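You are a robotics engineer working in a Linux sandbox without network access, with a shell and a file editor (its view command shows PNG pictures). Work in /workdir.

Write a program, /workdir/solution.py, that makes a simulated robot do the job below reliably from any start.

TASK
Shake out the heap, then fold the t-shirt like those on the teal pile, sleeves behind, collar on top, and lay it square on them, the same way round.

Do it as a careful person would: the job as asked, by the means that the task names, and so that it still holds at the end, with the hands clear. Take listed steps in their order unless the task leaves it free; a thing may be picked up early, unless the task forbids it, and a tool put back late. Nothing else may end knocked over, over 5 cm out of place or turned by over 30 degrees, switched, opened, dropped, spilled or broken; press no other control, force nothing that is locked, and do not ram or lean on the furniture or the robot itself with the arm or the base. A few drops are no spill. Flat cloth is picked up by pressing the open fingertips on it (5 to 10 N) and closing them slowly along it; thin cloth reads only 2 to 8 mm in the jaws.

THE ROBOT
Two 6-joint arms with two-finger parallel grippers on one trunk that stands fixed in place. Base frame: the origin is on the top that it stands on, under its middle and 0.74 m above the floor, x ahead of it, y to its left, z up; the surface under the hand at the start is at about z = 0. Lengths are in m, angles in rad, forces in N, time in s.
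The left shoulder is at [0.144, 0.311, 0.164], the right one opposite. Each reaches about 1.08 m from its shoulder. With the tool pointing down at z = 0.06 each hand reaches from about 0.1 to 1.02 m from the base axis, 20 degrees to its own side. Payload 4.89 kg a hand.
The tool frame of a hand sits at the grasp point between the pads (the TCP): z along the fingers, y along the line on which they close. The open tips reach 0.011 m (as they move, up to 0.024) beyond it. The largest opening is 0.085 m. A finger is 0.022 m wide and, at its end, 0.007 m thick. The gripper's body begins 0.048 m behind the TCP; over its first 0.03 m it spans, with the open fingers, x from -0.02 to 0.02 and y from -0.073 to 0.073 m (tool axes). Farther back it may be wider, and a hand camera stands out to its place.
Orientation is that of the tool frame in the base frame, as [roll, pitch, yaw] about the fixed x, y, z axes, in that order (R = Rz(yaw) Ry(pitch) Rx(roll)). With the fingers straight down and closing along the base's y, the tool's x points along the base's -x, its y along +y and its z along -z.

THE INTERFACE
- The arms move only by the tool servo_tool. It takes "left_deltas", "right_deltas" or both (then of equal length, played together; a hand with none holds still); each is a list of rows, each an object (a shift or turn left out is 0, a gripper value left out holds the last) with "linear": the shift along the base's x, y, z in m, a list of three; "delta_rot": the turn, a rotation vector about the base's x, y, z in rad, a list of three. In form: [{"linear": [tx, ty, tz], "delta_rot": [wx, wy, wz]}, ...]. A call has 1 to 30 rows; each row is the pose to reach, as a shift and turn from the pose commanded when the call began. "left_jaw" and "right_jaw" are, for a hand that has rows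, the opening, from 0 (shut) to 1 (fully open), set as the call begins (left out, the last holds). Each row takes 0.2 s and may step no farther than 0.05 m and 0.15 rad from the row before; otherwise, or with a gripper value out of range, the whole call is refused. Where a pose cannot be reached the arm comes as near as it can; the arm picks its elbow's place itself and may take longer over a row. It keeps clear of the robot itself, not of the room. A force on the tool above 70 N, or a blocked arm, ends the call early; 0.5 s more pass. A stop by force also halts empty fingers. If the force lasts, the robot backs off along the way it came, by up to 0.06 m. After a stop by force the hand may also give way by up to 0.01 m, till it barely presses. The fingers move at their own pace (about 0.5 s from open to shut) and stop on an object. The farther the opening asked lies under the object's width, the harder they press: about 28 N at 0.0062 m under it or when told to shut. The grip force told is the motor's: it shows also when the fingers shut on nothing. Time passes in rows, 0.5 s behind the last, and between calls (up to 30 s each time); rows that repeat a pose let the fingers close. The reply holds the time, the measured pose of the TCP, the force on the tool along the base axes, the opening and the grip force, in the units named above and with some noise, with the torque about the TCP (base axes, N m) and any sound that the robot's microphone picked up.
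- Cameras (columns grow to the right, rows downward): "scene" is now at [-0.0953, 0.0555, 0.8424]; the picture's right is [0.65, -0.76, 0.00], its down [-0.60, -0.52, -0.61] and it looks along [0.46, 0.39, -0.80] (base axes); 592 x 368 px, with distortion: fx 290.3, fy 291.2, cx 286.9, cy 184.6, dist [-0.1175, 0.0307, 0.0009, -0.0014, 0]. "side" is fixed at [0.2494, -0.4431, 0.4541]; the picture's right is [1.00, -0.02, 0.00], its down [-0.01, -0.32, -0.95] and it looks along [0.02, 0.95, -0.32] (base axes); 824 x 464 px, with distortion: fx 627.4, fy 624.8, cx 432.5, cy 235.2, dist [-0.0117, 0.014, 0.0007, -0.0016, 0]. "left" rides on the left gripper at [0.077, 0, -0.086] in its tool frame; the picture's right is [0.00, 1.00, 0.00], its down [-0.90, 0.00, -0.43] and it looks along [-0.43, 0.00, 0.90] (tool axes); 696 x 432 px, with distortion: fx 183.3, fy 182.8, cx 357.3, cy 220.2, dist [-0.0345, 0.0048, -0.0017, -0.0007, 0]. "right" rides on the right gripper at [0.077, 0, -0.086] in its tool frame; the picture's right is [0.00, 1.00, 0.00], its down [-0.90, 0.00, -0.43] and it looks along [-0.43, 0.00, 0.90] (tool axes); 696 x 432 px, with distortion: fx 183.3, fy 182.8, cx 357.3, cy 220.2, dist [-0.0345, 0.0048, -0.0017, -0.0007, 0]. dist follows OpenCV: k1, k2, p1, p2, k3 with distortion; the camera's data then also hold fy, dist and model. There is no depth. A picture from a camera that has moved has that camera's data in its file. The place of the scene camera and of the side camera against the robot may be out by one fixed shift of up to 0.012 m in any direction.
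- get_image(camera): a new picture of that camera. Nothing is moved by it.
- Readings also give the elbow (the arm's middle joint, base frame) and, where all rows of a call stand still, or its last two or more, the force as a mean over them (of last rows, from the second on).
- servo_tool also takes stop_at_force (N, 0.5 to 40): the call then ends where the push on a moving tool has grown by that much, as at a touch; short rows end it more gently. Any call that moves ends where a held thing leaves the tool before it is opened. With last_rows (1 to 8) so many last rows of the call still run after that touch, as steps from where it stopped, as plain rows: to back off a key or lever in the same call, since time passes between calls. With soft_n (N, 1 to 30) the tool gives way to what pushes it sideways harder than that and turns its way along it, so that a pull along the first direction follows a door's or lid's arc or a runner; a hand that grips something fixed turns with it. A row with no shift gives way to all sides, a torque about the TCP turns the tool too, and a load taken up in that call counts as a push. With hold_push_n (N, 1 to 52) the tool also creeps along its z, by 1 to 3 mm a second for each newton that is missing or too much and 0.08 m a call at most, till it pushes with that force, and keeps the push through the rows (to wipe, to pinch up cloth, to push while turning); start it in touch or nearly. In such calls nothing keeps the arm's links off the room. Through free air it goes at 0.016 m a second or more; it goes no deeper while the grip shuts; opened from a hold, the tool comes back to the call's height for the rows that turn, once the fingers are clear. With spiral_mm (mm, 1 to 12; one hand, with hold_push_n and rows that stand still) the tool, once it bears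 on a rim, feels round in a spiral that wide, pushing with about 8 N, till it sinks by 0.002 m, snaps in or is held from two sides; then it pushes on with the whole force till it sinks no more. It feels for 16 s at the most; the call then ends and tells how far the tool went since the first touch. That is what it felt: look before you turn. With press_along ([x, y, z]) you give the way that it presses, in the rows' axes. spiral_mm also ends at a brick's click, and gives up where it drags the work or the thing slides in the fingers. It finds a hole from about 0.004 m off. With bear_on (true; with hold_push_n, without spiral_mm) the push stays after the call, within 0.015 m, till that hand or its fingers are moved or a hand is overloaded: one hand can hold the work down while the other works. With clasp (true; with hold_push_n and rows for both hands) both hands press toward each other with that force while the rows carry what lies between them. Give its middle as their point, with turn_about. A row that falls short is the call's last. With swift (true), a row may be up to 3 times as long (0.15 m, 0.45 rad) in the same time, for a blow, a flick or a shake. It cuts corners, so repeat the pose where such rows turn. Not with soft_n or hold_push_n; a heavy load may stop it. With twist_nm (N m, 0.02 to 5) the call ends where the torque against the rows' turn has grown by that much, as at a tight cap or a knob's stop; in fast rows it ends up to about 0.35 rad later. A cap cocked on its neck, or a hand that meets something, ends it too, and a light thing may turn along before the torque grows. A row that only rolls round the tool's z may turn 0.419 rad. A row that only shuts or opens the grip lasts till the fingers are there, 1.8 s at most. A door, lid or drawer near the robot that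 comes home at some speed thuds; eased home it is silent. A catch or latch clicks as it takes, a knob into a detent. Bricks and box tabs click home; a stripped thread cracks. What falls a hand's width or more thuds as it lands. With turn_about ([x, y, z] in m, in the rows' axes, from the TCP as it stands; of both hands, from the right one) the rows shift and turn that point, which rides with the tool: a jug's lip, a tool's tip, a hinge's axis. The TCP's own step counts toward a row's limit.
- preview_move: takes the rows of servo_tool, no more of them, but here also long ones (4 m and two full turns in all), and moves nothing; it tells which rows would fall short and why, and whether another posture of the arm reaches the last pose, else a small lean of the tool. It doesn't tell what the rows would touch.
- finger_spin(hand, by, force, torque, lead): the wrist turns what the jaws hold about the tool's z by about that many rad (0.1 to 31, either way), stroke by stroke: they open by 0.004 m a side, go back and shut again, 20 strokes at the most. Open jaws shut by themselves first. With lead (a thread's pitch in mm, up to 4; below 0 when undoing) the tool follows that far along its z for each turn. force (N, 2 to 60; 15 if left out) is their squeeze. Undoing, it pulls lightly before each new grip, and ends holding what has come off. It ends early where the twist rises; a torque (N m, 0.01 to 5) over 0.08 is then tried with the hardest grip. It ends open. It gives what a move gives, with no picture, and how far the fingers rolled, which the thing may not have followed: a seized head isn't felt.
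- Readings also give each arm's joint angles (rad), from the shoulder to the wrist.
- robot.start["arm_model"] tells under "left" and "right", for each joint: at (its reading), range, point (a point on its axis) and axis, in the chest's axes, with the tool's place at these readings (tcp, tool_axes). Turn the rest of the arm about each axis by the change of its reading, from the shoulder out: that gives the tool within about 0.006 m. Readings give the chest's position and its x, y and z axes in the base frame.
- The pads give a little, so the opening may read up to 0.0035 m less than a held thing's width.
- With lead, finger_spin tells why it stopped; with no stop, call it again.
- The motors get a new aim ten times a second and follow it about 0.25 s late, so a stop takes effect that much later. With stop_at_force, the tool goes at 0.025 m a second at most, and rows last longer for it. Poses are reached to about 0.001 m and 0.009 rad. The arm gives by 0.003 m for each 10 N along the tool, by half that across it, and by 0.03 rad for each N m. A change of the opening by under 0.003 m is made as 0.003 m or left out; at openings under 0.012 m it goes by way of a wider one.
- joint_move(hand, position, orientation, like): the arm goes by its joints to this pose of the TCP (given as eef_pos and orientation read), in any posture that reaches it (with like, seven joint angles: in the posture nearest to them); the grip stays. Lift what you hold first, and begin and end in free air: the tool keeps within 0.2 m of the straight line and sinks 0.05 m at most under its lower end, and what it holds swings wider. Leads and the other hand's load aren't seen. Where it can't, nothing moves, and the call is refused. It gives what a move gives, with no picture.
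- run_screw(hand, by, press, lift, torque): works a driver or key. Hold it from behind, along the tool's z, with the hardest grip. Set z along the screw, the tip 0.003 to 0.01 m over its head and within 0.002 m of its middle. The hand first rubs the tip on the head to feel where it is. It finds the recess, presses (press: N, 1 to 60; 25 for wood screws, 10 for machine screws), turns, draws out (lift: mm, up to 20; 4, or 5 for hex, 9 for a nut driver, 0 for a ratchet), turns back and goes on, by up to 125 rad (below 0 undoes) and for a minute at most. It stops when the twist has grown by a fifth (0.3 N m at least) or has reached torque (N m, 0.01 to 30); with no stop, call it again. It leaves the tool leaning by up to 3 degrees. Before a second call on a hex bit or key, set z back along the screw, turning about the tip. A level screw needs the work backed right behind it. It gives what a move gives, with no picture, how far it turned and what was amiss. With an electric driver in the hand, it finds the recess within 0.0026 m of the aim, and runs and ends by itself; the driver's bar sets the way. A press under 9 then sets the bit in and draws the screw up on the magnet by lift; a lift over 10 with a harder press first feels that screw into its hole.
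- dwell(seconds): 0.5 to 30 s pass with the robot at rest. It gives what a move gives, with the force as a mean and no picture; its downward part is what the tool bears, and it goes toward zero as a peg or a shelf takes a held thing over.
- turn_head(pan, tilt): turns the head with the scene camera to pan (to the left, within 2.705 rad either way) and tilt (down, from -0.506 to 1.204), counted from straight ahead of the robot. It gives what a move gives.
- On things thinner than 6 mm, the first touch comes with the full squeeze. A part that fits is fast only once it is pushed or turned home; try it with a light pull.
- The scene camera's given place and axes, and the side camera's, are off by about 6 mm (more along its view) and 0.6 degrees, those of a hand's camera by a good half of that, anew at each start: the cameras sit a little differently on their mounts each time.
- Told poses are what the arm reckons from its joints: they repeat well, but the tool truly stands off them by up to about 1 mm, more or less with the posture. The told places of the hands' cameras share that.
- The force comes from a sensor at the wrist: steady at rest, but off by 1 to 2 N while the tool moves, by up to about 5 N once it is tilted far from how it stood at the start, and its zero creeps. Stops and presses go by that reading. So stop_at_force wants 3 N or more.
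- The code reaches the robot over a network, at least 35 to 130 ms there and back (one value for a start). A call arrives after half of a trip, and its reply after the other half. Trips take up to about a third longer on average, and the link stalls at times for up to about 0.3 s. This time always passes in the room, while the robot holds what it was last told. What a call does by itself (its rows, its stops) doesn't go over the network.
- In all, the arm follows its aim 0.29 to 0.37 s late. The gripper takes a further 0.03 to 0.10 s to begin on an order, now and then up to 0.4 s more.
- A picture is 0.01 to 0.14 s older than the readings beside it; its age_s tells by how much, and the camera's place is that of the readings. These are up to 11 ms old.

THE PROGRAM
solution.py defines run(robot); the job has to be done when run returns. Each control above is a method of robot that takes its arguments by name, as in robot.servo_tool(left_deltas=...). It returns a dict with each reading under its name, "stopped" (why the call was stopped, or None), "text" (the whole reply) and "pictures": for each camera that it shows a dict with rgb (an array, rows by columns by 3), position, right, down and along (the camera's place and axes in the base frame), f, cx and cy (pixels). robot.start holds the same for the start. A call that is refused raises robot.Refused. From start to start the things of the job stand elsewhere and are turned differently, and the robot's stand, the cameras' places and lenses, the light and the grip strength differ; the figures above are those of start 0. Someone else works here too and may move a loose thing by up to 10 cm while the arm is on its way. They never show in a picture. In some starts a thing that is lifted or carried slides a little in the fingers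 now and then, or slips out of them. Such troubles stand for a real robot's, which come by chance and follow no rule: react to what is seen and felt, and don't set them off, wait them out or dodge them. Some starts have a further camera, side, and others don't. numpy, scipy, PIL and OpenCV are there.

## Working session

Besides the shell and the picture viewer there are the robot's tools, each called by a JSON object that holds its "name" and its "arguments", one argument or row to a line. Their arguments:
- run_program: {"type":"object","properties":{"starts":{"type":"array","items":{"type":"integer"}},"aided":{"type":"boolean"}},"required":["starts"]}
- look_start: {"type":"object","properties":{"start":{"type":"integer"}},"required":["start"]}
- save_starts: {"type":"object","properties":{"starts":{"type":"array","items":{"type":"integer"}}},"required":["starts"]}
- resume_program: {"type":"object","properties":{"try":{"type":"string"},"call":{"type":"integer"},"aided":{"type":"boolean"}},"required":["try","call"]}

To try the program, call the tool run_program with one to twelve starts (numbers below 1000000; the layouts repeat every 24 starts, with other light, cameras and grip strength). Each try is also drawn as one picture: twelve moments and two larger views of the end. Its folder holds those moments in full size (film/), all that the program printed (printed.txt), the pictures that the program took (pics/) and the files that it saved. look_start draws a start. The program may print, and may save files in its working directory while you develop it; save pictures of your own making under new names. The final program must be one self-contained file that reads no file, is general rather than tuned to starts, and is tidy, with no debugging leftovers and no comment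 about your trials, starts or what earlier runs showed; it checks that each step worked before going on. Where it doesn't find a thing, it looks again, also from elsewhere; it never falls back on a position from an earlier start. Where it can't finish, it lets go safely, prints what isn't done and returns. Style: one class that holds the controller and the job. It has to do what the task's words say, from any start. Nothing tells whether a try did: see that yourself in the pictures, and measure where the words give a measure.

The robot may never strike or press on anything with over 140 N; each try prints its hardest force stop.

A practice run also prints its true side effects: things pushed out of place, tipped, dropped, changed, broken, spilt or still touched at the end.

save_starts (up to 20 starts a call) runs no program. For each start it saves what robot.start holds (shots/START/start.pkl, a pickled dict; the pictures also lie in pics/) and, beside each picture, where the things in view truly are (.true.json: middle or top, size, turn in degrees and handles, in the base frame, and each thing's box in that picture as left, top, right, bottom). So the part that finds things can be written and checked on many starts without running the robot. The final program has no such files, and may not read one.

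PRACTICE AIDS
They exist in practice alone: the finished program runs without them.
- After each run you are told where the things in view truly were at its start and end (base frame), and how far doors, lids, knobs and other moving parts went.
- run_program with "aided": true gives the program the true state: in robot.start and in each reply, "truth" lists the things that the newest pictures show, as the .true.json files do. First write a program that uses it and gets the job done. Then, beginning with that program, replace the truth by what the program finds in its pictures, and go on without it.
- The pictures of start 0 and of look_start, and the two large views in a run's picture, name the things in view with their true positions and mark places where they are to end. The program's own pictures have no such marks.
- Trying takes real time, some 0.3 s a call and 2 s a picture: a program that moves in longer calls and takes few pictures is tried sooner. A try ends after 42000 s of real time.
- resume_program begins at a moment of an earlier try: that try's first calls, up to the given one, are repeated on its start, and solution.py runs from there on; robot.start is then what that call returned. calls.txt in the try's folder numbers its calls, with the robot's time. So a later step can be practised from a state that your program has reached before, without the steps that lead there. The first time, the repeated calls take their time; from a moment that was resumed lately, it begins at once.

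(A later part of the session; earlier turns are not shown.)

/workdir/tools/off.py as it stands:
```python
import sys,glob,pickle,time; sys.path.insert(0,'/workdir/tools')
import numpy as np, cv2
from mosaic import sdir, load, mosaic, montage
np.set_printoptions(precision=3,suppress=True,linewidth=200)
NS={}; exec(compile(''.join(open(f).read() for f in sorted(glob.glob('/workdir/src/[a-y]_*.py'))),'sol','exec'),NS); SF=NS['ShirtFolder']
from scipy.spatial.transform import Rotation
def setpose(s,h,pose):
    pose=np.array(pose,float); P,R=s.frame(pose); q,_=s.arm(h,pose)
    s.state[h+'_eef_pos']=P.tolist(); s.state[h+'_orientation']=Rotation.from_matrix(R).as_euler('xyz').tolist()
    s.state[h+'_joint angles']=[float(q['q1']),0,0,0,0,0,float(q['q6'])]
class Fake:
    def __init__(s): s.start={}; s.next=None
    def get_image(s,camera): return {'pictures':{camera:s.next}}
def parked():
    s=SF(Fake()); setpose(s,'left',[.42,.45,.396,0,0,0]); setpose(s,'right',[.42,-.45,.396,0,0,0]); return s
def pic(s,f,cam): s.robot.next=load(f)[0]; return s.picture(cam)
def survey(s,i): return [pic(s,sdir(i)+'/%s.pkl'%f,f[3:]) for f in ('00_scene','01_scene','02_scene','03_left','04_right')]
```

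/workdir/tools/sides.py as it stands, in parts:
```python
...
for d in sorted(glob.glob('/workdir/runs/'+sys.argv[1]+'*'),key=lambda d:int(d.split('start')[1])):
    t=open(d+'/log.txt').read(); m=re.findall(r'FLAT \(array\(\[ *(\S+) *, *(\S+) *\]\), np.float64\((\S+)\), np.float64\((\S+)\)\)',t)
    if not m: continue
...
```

View /workdir/view/a.png

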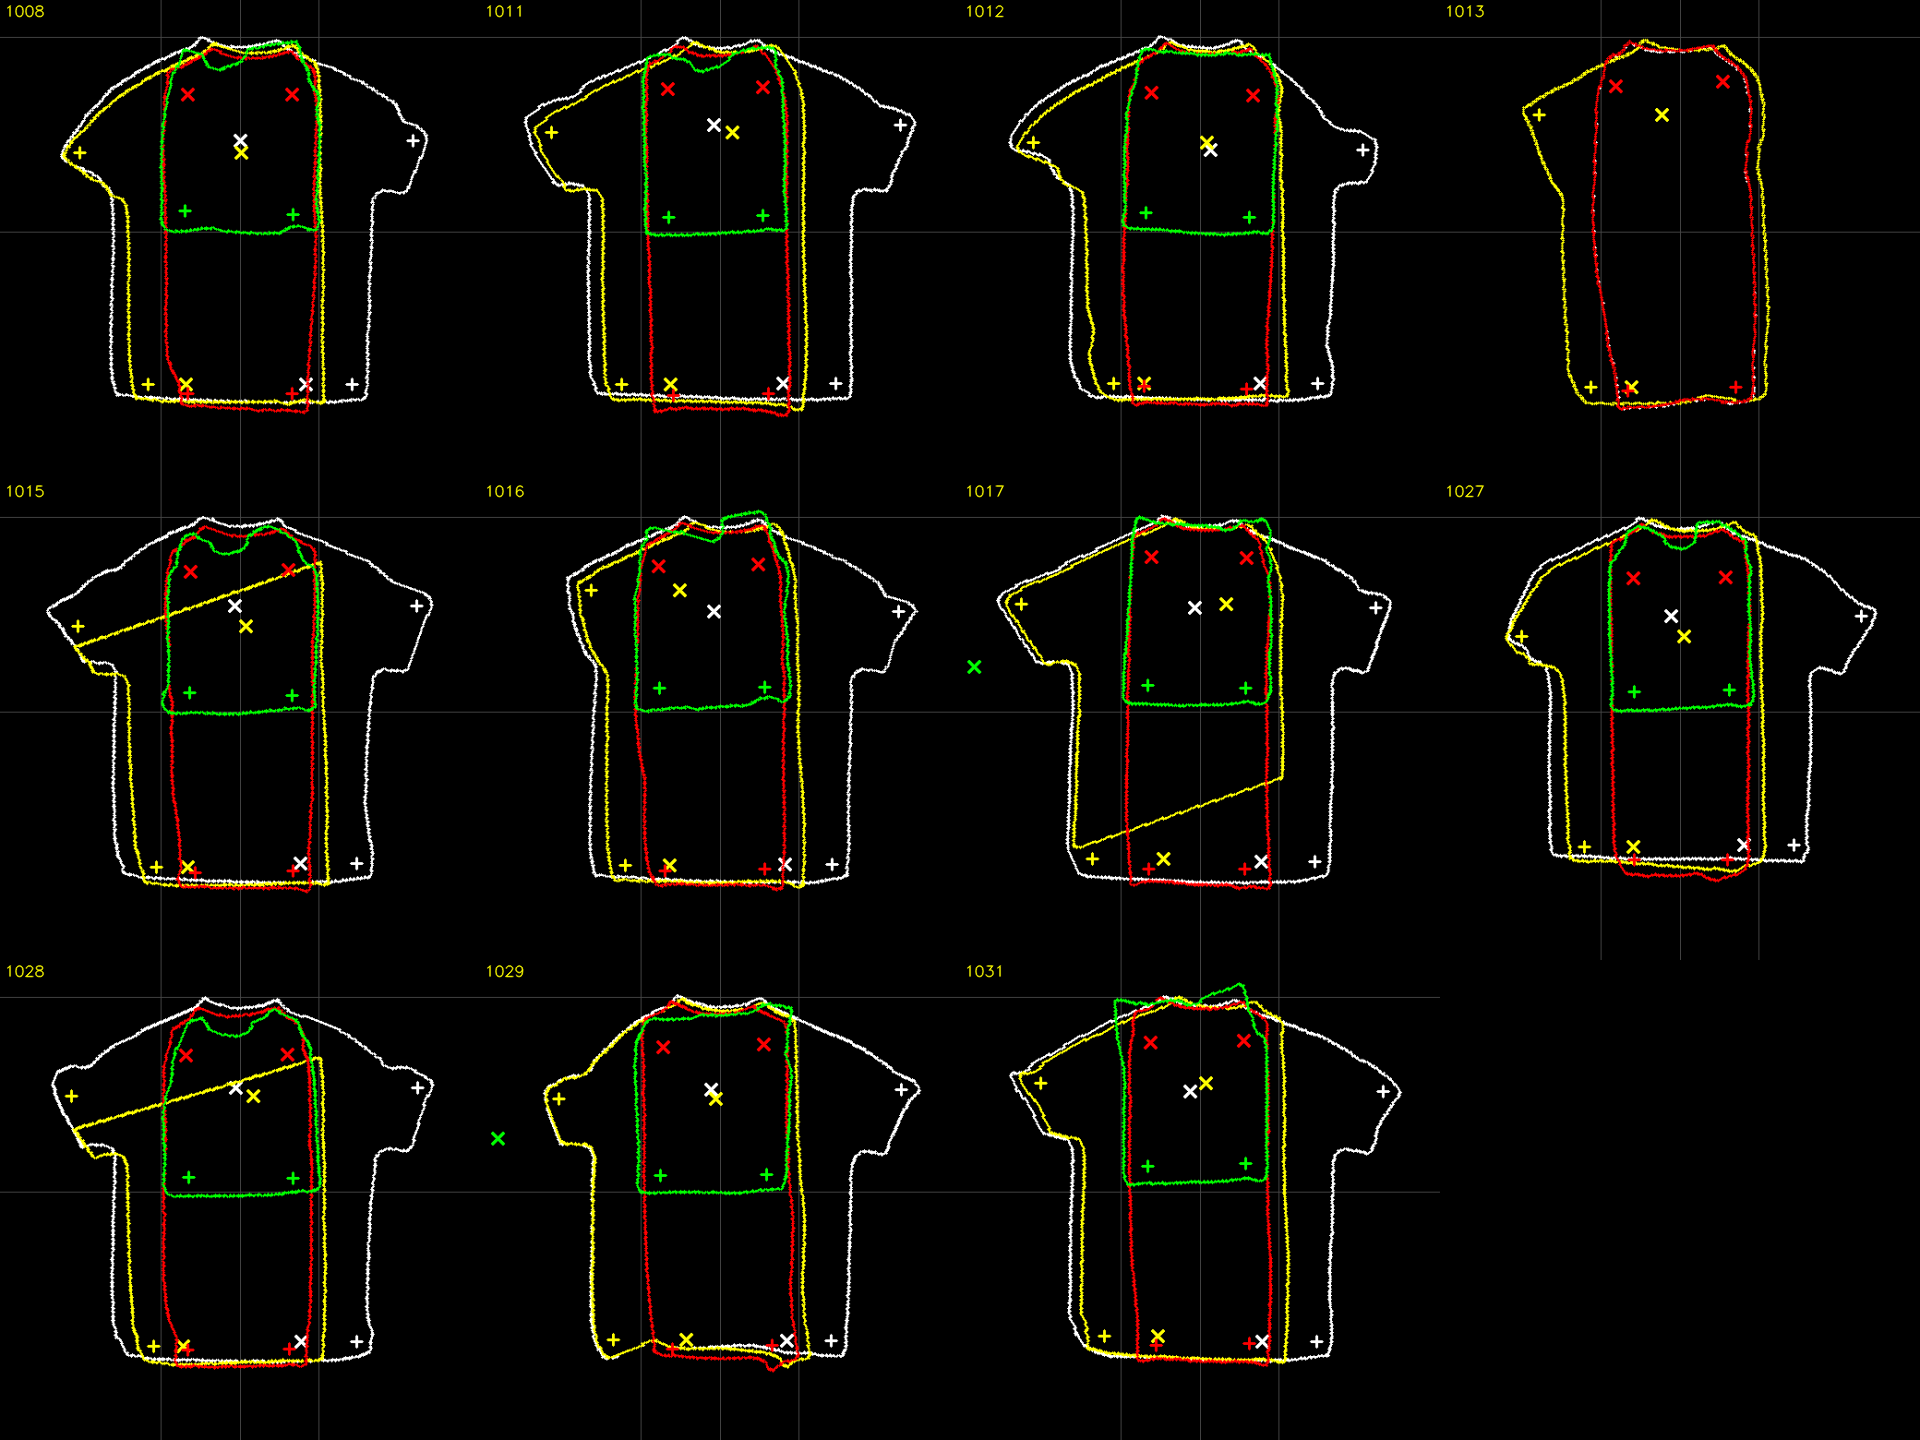

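View /workdir/view/b.png

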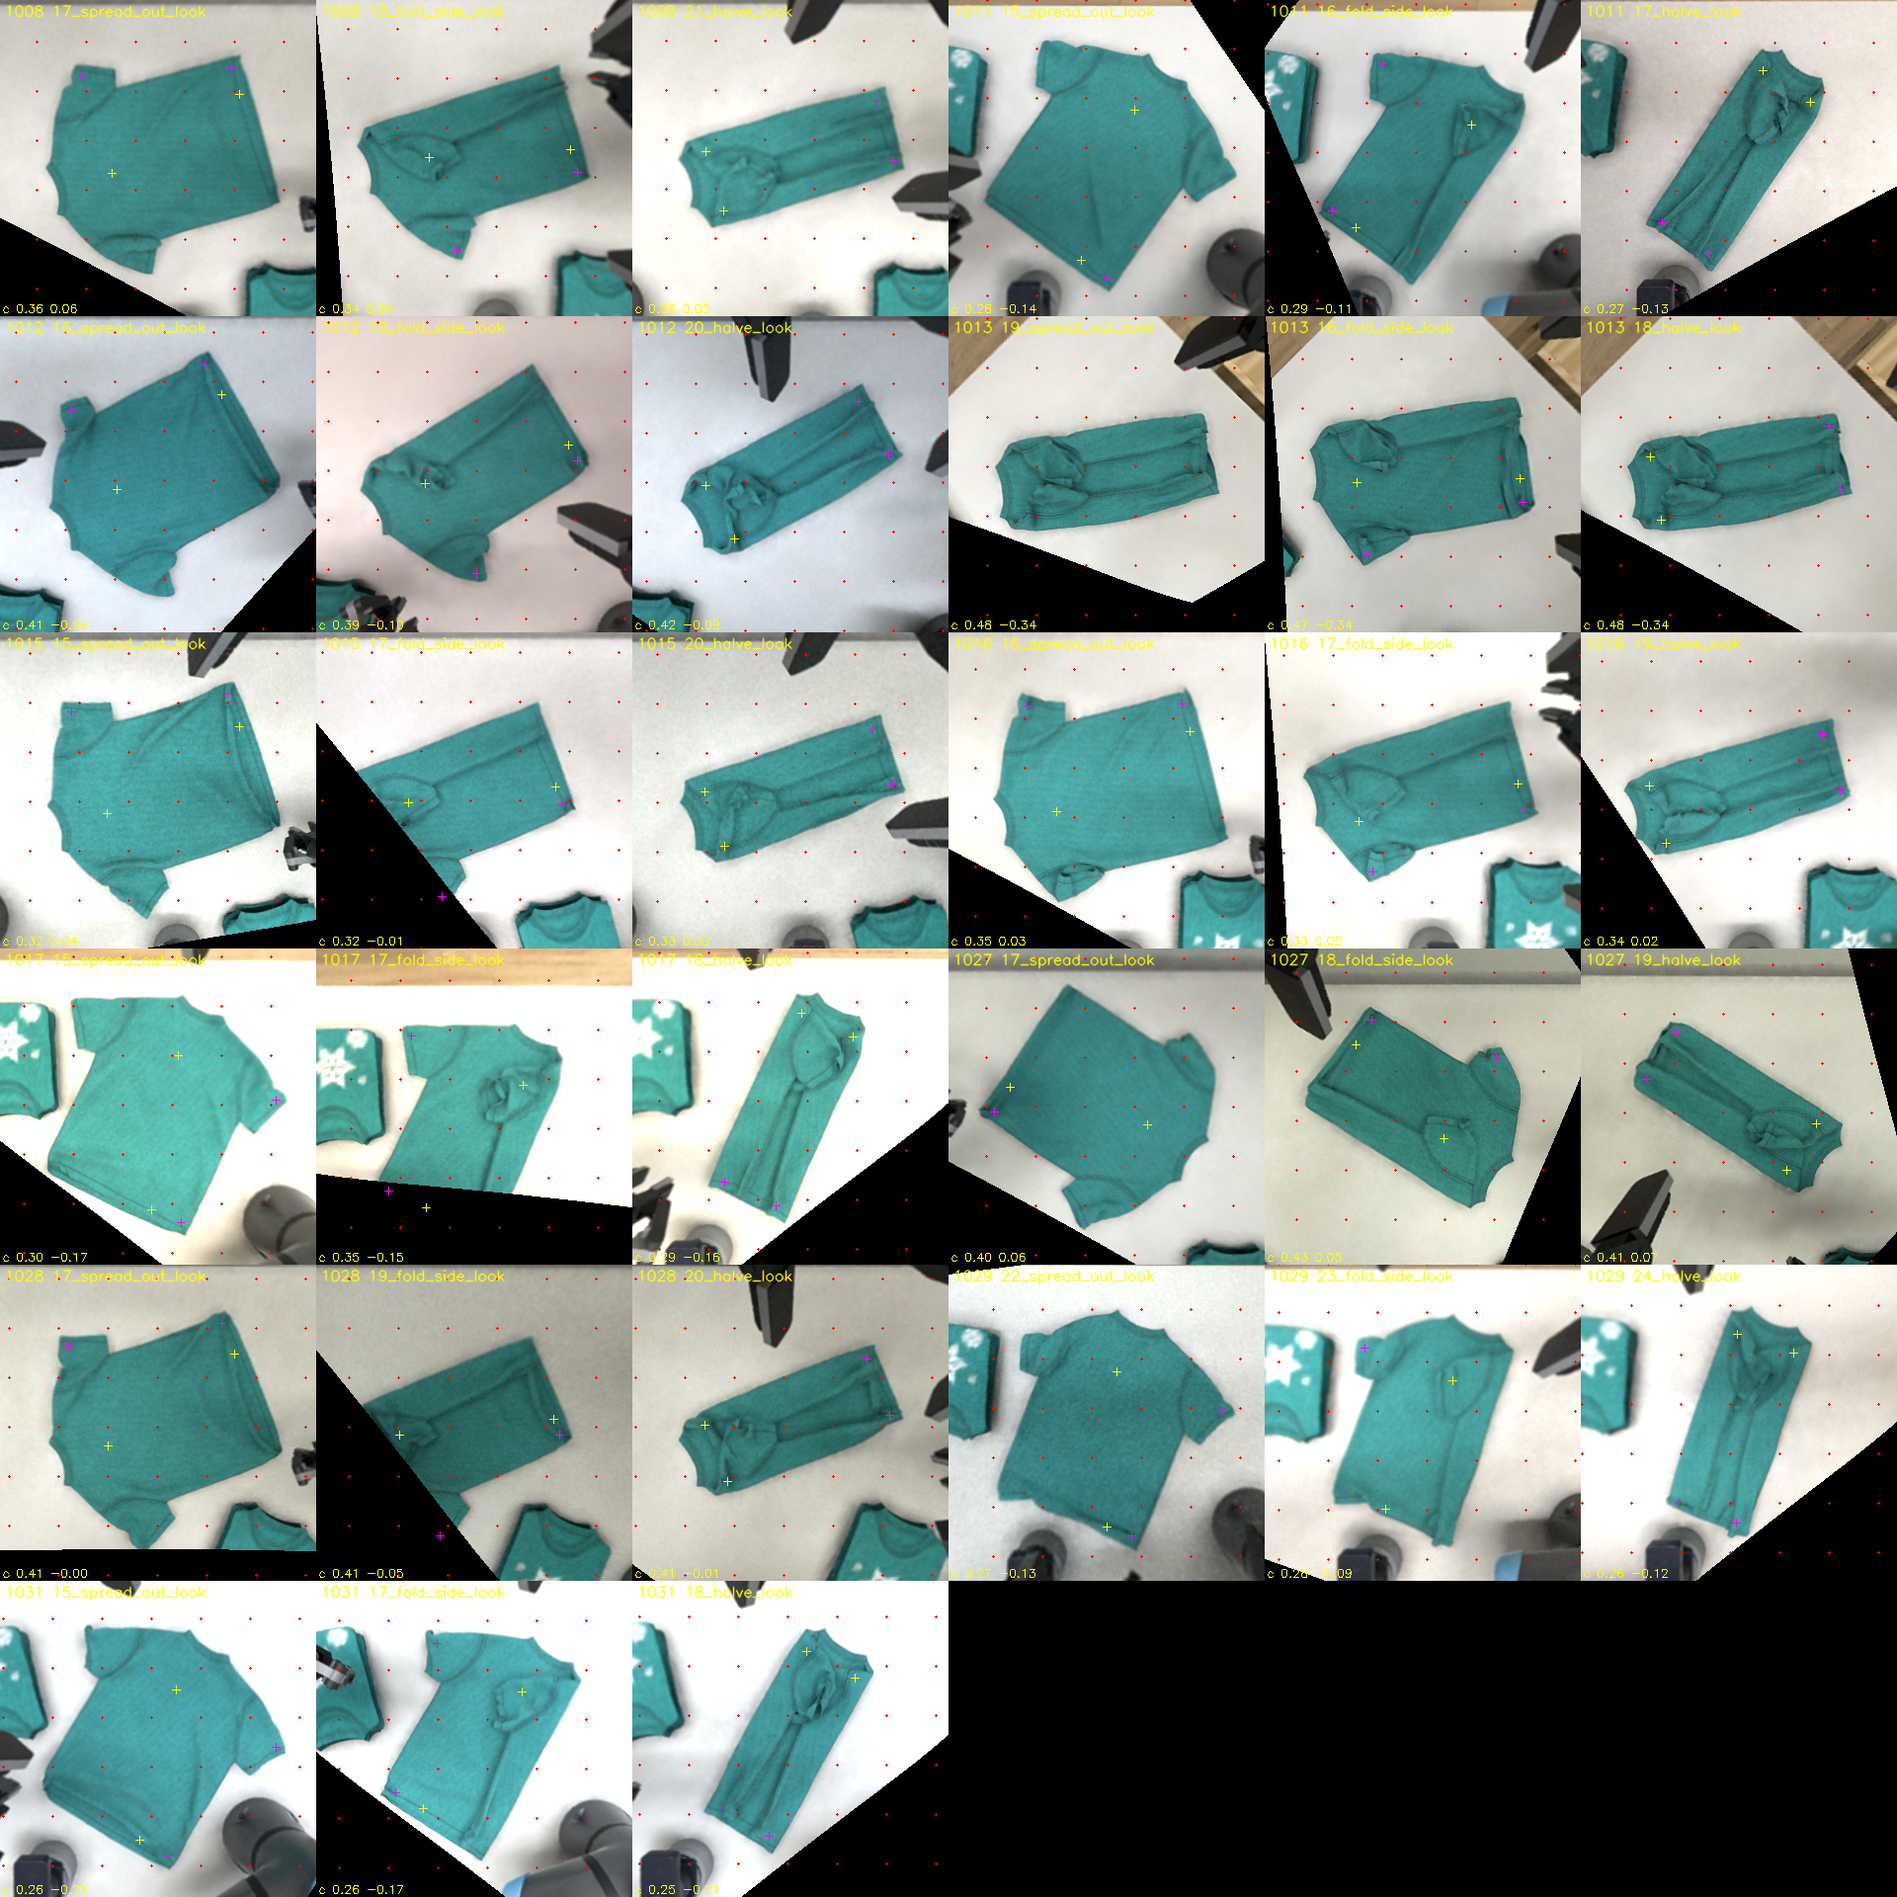

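```bash
cd /workdir && cut -c1-250 runs/026_start1025/log.txt | sed 's/\[-\?[0-9.]*, -\?[0-9.]*, -\?[0-9.]*\]//g' | head -60; for d in runs/026*; do echo $d $(grep -h "^PLACE" $d/log.txt) $(grep -h "^FLAT" $d/log.txt | uniq | sed 's/np.float64//g;s/array//' | cut -c1-60); done
```

```text
VARIANT (0.07, -0.007)
STEP survey 0.0 ()
    servo_tool 6 t 1.9 real 2 L [ 0.42   0.449  0.4    0.001  0.    -0.002]  0.0852 R [ 0.42  -0.45   0.4   -0.    -0.002 -0.007]  0.0852 
    turn_head 0 t 3.3 real 1 L [ 0.42   0.45   0.4    0.001 -0.     0.   ]  0.0852 R [ 0.42  -0.45   0.4   -0.001  0.     0.   ]  0.0852 
    turn_head 0 t 5.1 real 1 L [ 0.42   0.45   0.4    0.001 -0.     0.   ]  0.0852 R [ 0.42  -0.45   0.4   -0.001  0.     0.   ]  0.0852 
    turn_head 0 t 6.9 real 2 L [ 0.42   0.45   0.4    0.001 -0.     0.   ]  0.0852 R [ 0.42  -0.45   0.4   -0.001  0.     0.   ]  0.0852 
    turn_head 0 t 8.6 real 2 L [ 0.42   0.45   0.4    0.001 -0.     0.   ]  0.0852 R [ 0.42  -0.45   0.4   -0.001  0.     0.   ]  0.0852 
    servo_tool 6 t 11.9 real 2 L [ 0.419  0.45   0.4    0.002 -0.     0.   ]  0.0852 R [ 0.195 -0.21   0.256  0.501 -0.18   0.306]  0.0852 
BOX survey [ 0.106 -0.203] -0.036 [0.218 0.176]
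    servo_tool 12 t 15.2 real 4 L [ 0.42   0.45   0.4    0.001 -0.     0.   ]  0.0852 R [ 0.146 -0.247  0.25  -2.502 -0.009  0.   ]  0.0852 
    servo_tool 6 t 18.2 real 2 L [ 0.42   0.45   0.4    0.001 -0.     0.   ]  0.0852 R [ 0.049 -0.278  0.258 -1.5   -0.35   0.004]  0.0852 
    servo_tool 9 t 20.8 real 3 L [ 0.249 -0.127  0.26   1.499 -0.35  -0.008]  0.0852 R [ 0.049 -0.278  0.258 -1.5   -0.35   0.002]  0.0852 
    servo_tool 14 t 24.5 real 4 L [ 0.233 -0.086  0.215  0.984 -0.32   0.053]  0.0852 R [-0.003 -0.445  0.256 -1.49  -0.362 -0.27 ]  0.0852 
    servo_tool 12 t 26.7 real 2 L [ 0.216 -0.079  0.212  0.782 -0.308  0.069]  0.0852 R [-0.003 -0.448  0.256 -1.492 -0.363 -0.278]  0.0852 
    servo_tool 12 t 29.0 real 3 L [ 0.227 -0.076  0.221  0.621 -0.295  0.088]  0.0852 R [-0.003 -0.452  0.258 -1.492 -0.363 -0.278]  0.0852 
FAIL survey 29.0 the left hand fell short of its goal
STEP let_go 29.0 ()
    servo_tool 5 t 30.9 real 2 L [ 0.227 -0.076  0.307  0.618 -0.294  0.088]  0.042 R [-0.003 -0.451  0.343 -1.49  -0.359 -0.279]  0.0424 
DONE let_go 30.9 
STEP survey 30.9 ()
    servo_tool 15 t 33.4 real 3 L [ 0.238 -0.046  0.311  0.586 -0.283  0.083]  0.042 R [ 0.    -0.495  0.36  -1.381 -0.204 -0.355]  0.0424 
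    servo_tool 10 t 36.0 real 3 L [ 0.358  0.284  0.371  0.19  -0.091  0.029]  0.042 R [ 0.364 -0.607  0.469 -0.092 -0.094 -0.004]  0.0424 
    servo_tool 3 t 36.9 real 1 L [ 0.379  0.34   0.381  0.127 -0.06   0.024]  0.042 R [ 0.365 -0.606  0.469 -0.09  -0.092 -0.004]  0.0424 
FAIL survey 36.9 the left hand fell short of its goal
STEP let_go 36.9 ()
    servo_tool 5 t 38.5 real 1 L [ 0.379  0.339  0.465  0.128 -0.061  0.019]  0.042 R [ 0.364 -0.606  0.554 -0.09  -0.088 -0.006]  0.0424 
DONE let_go 38.5 
runs/026_start1008 PLACE [0.36 0.08] -1.31 cpu 48 FLAT (([0.36 , 0.059]), (-1.2809760927990923), (0.4365427581
runs/026_start1011 PLACE [ 0.31 -0.15] 2.58 cpu 55 FLAT (([ 0.28 , -0.141]), (2.5354322377820626), (0.433240328
runs/026_start1012 PLACE [ 0.4 -0.06] -1.05 cpu 37 FLAT (([ 0.412, -0.08 ]), (-1.049232428554693), (0.434354380
runs/026_start1013 PLACE [ 0.51 -0.26] -1.57 cpu 55 FLAT (([ 0.489, -0.327]), (-1.4372782740341488), (0.42972907
runs/026_start1015 PLACE [0.32 0.06] -1.26 cpu 54 FLAT (([0.32 , 0.039]), (-1.2331600370379712), (0.4381499028
runs/026_start1016 PLACE [0.34 0.06] -1.31 cpu 26 FLAT (([0.347, 0.037]), (-1.3025966517391339), (0.4369294518
runs/026_start1017 PLACE [ 0.32 -0.18] 2.70 cpu 61 FLAT (([ 0.297, -0.172]), (2.717381705235581), (0.4368340232
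runs/026_start1025
runs/026_start1027 PLACE [0.38 0.04] 0.92 cpu 47 FLAT (([0.402, 0.052]), (0.9918491035856477), (0.40894221566
runs/026_start1028 PLACE [0.4 0.02] -1.18 cpu 12 FLAT (([0.406, 0.001]), (-1.1918657263334023), (0.4350216249
runs/026_start1029 PLACE [ 0.31 -0.15] 2.75 cpu 72 FLAT (([ 0.293, -0.136]), (2.804107915313998), (0.4300297935 FLAT (([ 0.275, -0.124]), (2.783460330906741), (0.4262401876
runs/026_start1031 PLACE [ 0.28 -0.22] 2.62 cpu 88 FLAT (([ 0.259, -0.209]), (2.622992388998872), (0.4347702094
```

```bash
cd /workdir && grep -E "^(STEP|DONE|FAIL|PLACE|STAGE|PLAN [a-z]|PINCH|HEM|AMISS)" runs/026_start1029/log.txt | cut -c1-150; tools/py tools/v.py 026 1029,1013 320 6 'spread_out_look#*'; cat tools/places.py
```

```text
STEP survey 0.0 ()
PLACE [ 0.31 -0.15] 2.75 cpu 72
DONE survey 24.8 [array([0.354, 0.181]), np.float64(3.0577044319720885), array([0.22 , 0.178]), np.float64(0.0365652943310482)]
STEP take_off 24.8 ()
DONE take_off 24.8 
STEP fold_side 24.8 (1,)
STEP spread_out 24.8 ()
HEM [0.378 0.613] print 0.0001 cut 0.00 area 0.030 length 0.174
STEP shake_out 56.1 
STAGE [ 0.34 -0.2 ] 0.39 cpu 1
PLAN shake_out cost 1.4 apart 0.052
PINCH shake_out [0.0071, 0.0065]
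DONE shake_out 91.8 
HEM [0.458 0.971] print 0.0021 cut 0.00 area 0.094 length 0.300
STEP turn_over 93.8 
PLAN turn_over cost 1.8 apart 0.041
PINCH turn_over [0.0059, 0.0059]
DONE turn_over 121.0 
HEM [2.738 0.995] print 0.0001 cut 0.00 area 0.130 length 0.437
AMISS (np.float64(0.0016279999999999999), np.float64(0.16210532003306402))
STEP turn_over 123.5 
STAGE [ 0.28 -0.18] -0.48 cpu 16
PLAN turn_over cost 4.8 apart 0.020
PINCH turn_over [0.0043, 0.004]
DONE turn_over 161.0 
HEM [-0.462  0.99 ] print 0.0048 cut 0.00 area 0.131 length 0.419
STEP turn_over 165.1 
PLAN turn_over cost 1.6 apart 0.052
PINCH turn_over [0.0047, 0.0065]
DONE turn_over 191.1 
HEM [2.778 0.997] print 0.0002 cut 0.00 area 0.138 length 0.440
AMISS (np.float64(0.0), np.float64(0.2127398536009707))
DONE spread_out 193.1 
PLAN fold_side cost 7.3 apart 0.000
PINCH fold_side [0.0043, 0.004]
DONE fold_side 216.5 
STEP fold_side 216.5 (-1,)
PLAN fold_side cost 0.6 apart 0.030
PINCH fold_side [0.0059, 0.0043]
DONE fold_side 239.6 
STEP halve 239.6 ()
PLAN halve cost 7.9 apart 0.012
PINCH halve [0.0043, 0.0081]
DONE halve 267.2 
STEP stack 267.2 ()
PLAN stack cost 3.2 apart 0.019
PINCH stack [0.0093, 0.0093]
DONE stack 293.7 [array([0.354, 0.181]), np.float64(3.0577044319720885), array([0.22 , 0.178]), np.float64(0.0365652943310482)]
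STEP check 293.7 ()
FAIL check 295.2 the shirt sticks out over the pile
STEP let_go 295.2 ()
DONE let_go 297.7 
STEP check 297.7 ()
FAIL check 299.9 the shirt sticks out over the pile
STEP let_go 299.9 ()
DONE let_go 302.2 
STEP take_off 302.2 ()
"""places.py layouts: candidates of the folding place with their costs by part"""
from off import *
L=pickle.load(open('/workdir/tools/layouts.pkl','rb')); ims=[];lab=[]
for i in map(int,sys.argv[1:]):
    s=parked(); s.table=L[i]['table']; s.pile=L[i]['pile']; rec=[]; parts=[]
    for n in ('plan_hem','plan_side','plan_halve','plan_stack'):
        def w(*a,f=getattr(s,n)):
            r=f(*a); parts.append(round(float(r[0]),1)); return r
        setattr(s,n,w)
    bp=s.best_place
    def b(rough,exact,good):
        def e(c,h):
            parts.clear(); r=exact(c,h); ro=rough(c[None,None],np.array([h]))[0]; rec.append((round(float(r+ro),1),round(float(ro),1),c.round(2).tolist(),round(float(h),2),list(parts))); return r
        return bp(rough,e,good)
    s.best_place=b; t=time.time(); c,h=s.folding_place(); print(i,'pile',s.pile['centre'],'%.2f'%s.pile['heading'],'cpu %.0f'%(time.time()-t),len(rec))
    for r in sorted(rec)[:8]: print('  ',r)
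    im=np.full((450,700,3),255,'u1'); px=lambda P:np.round(np.c_[350-400*P[:,1],360-400*P[:,0]]).astype('i4')
    for n,o,wl in s.table: cv2.polylines(im,[px(n*o+np.outer([-2,2],[-n[1],n[0]]))],0,(0,0,0),3 if wl else 1)
    for at,r in NS['FOOTINGS']: cv2.circle(im,tuple(map(int,px(np.array([at]))[0])),int(400*r),(90,90,90),-1)
    P=s.pile; cv2.polylines(im,[px(P['centre']+P['size']/2*np.array([(1,1),(1.3,0),(1,-1),(-1,-1),(-1,1)])@s.axes(P['heading']))],1,(130,130,0),2)
    pat=NS['PATTERN']-[0.22,0]; pat=np.vstack([pat,pat[::-1]*[1,-1]]); cv2.polylines(im,[px(c+pat@s.axes(h))],1,(0,0,255),2); cv2.polylines(im,[px(L[i]['cuffs'])],0,(255,0,0),2)
    ims.append(im); lab.append(str(i))
cv2.imwrite('/workdir/view/a.png',montage(ims,2,700,lab))
```

View /workdir/view/a.png

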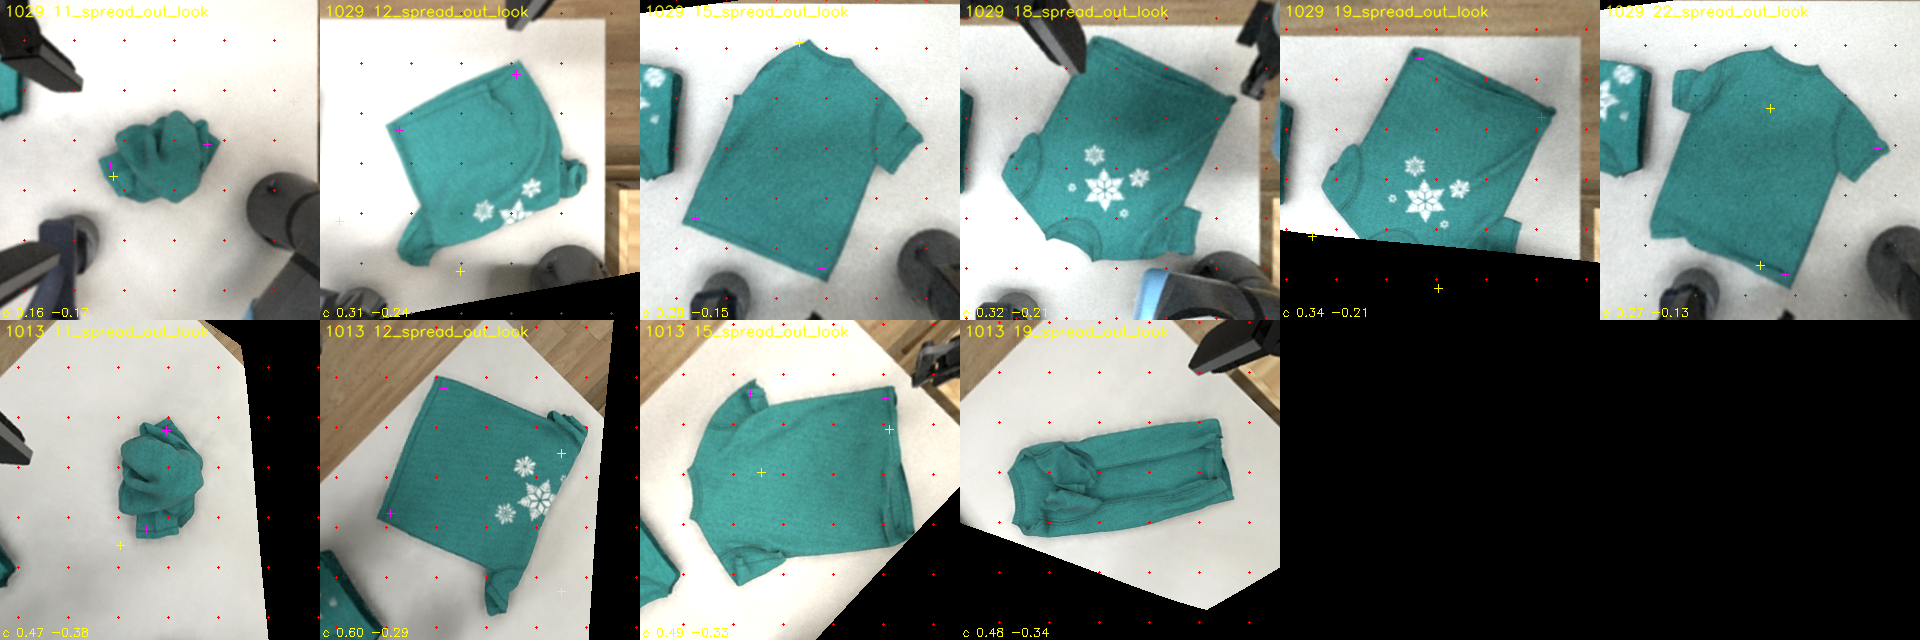

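```bash
cd /workdir && cut -c1-300 runs/026_start1025/calls.txt | tail -14; ls runs/026_start1025/film; cat runs/026_start1025/printed.txt
```

```text
13 15.2 s servo_tool
14 15.2 s get_image
15 18.2 s servo_tool
16 18.3 s get_image
17 20.8 s servo_tool
18 20.9 s get_image
19 24.5 s servo_tool
20 26.7 s servo_tool
21 29.0 s servo_tool
22 30.9 s servo_tool
23 33.4 s servo_tool
24 36.0 s servo_tool
25 36.9 s servo_tool
26 38.5 s servo_tool
00_0s.png
01_3s.png
02_5s.png
03_5s.png
04_7s.png
05_12s.png
06_18s.png
07_25s.png
08_31s.png
09_31s.png
10_36s.png
11_39s.png
The shirt is not neatly folded on the pile: the left hand fell short of its goal
```

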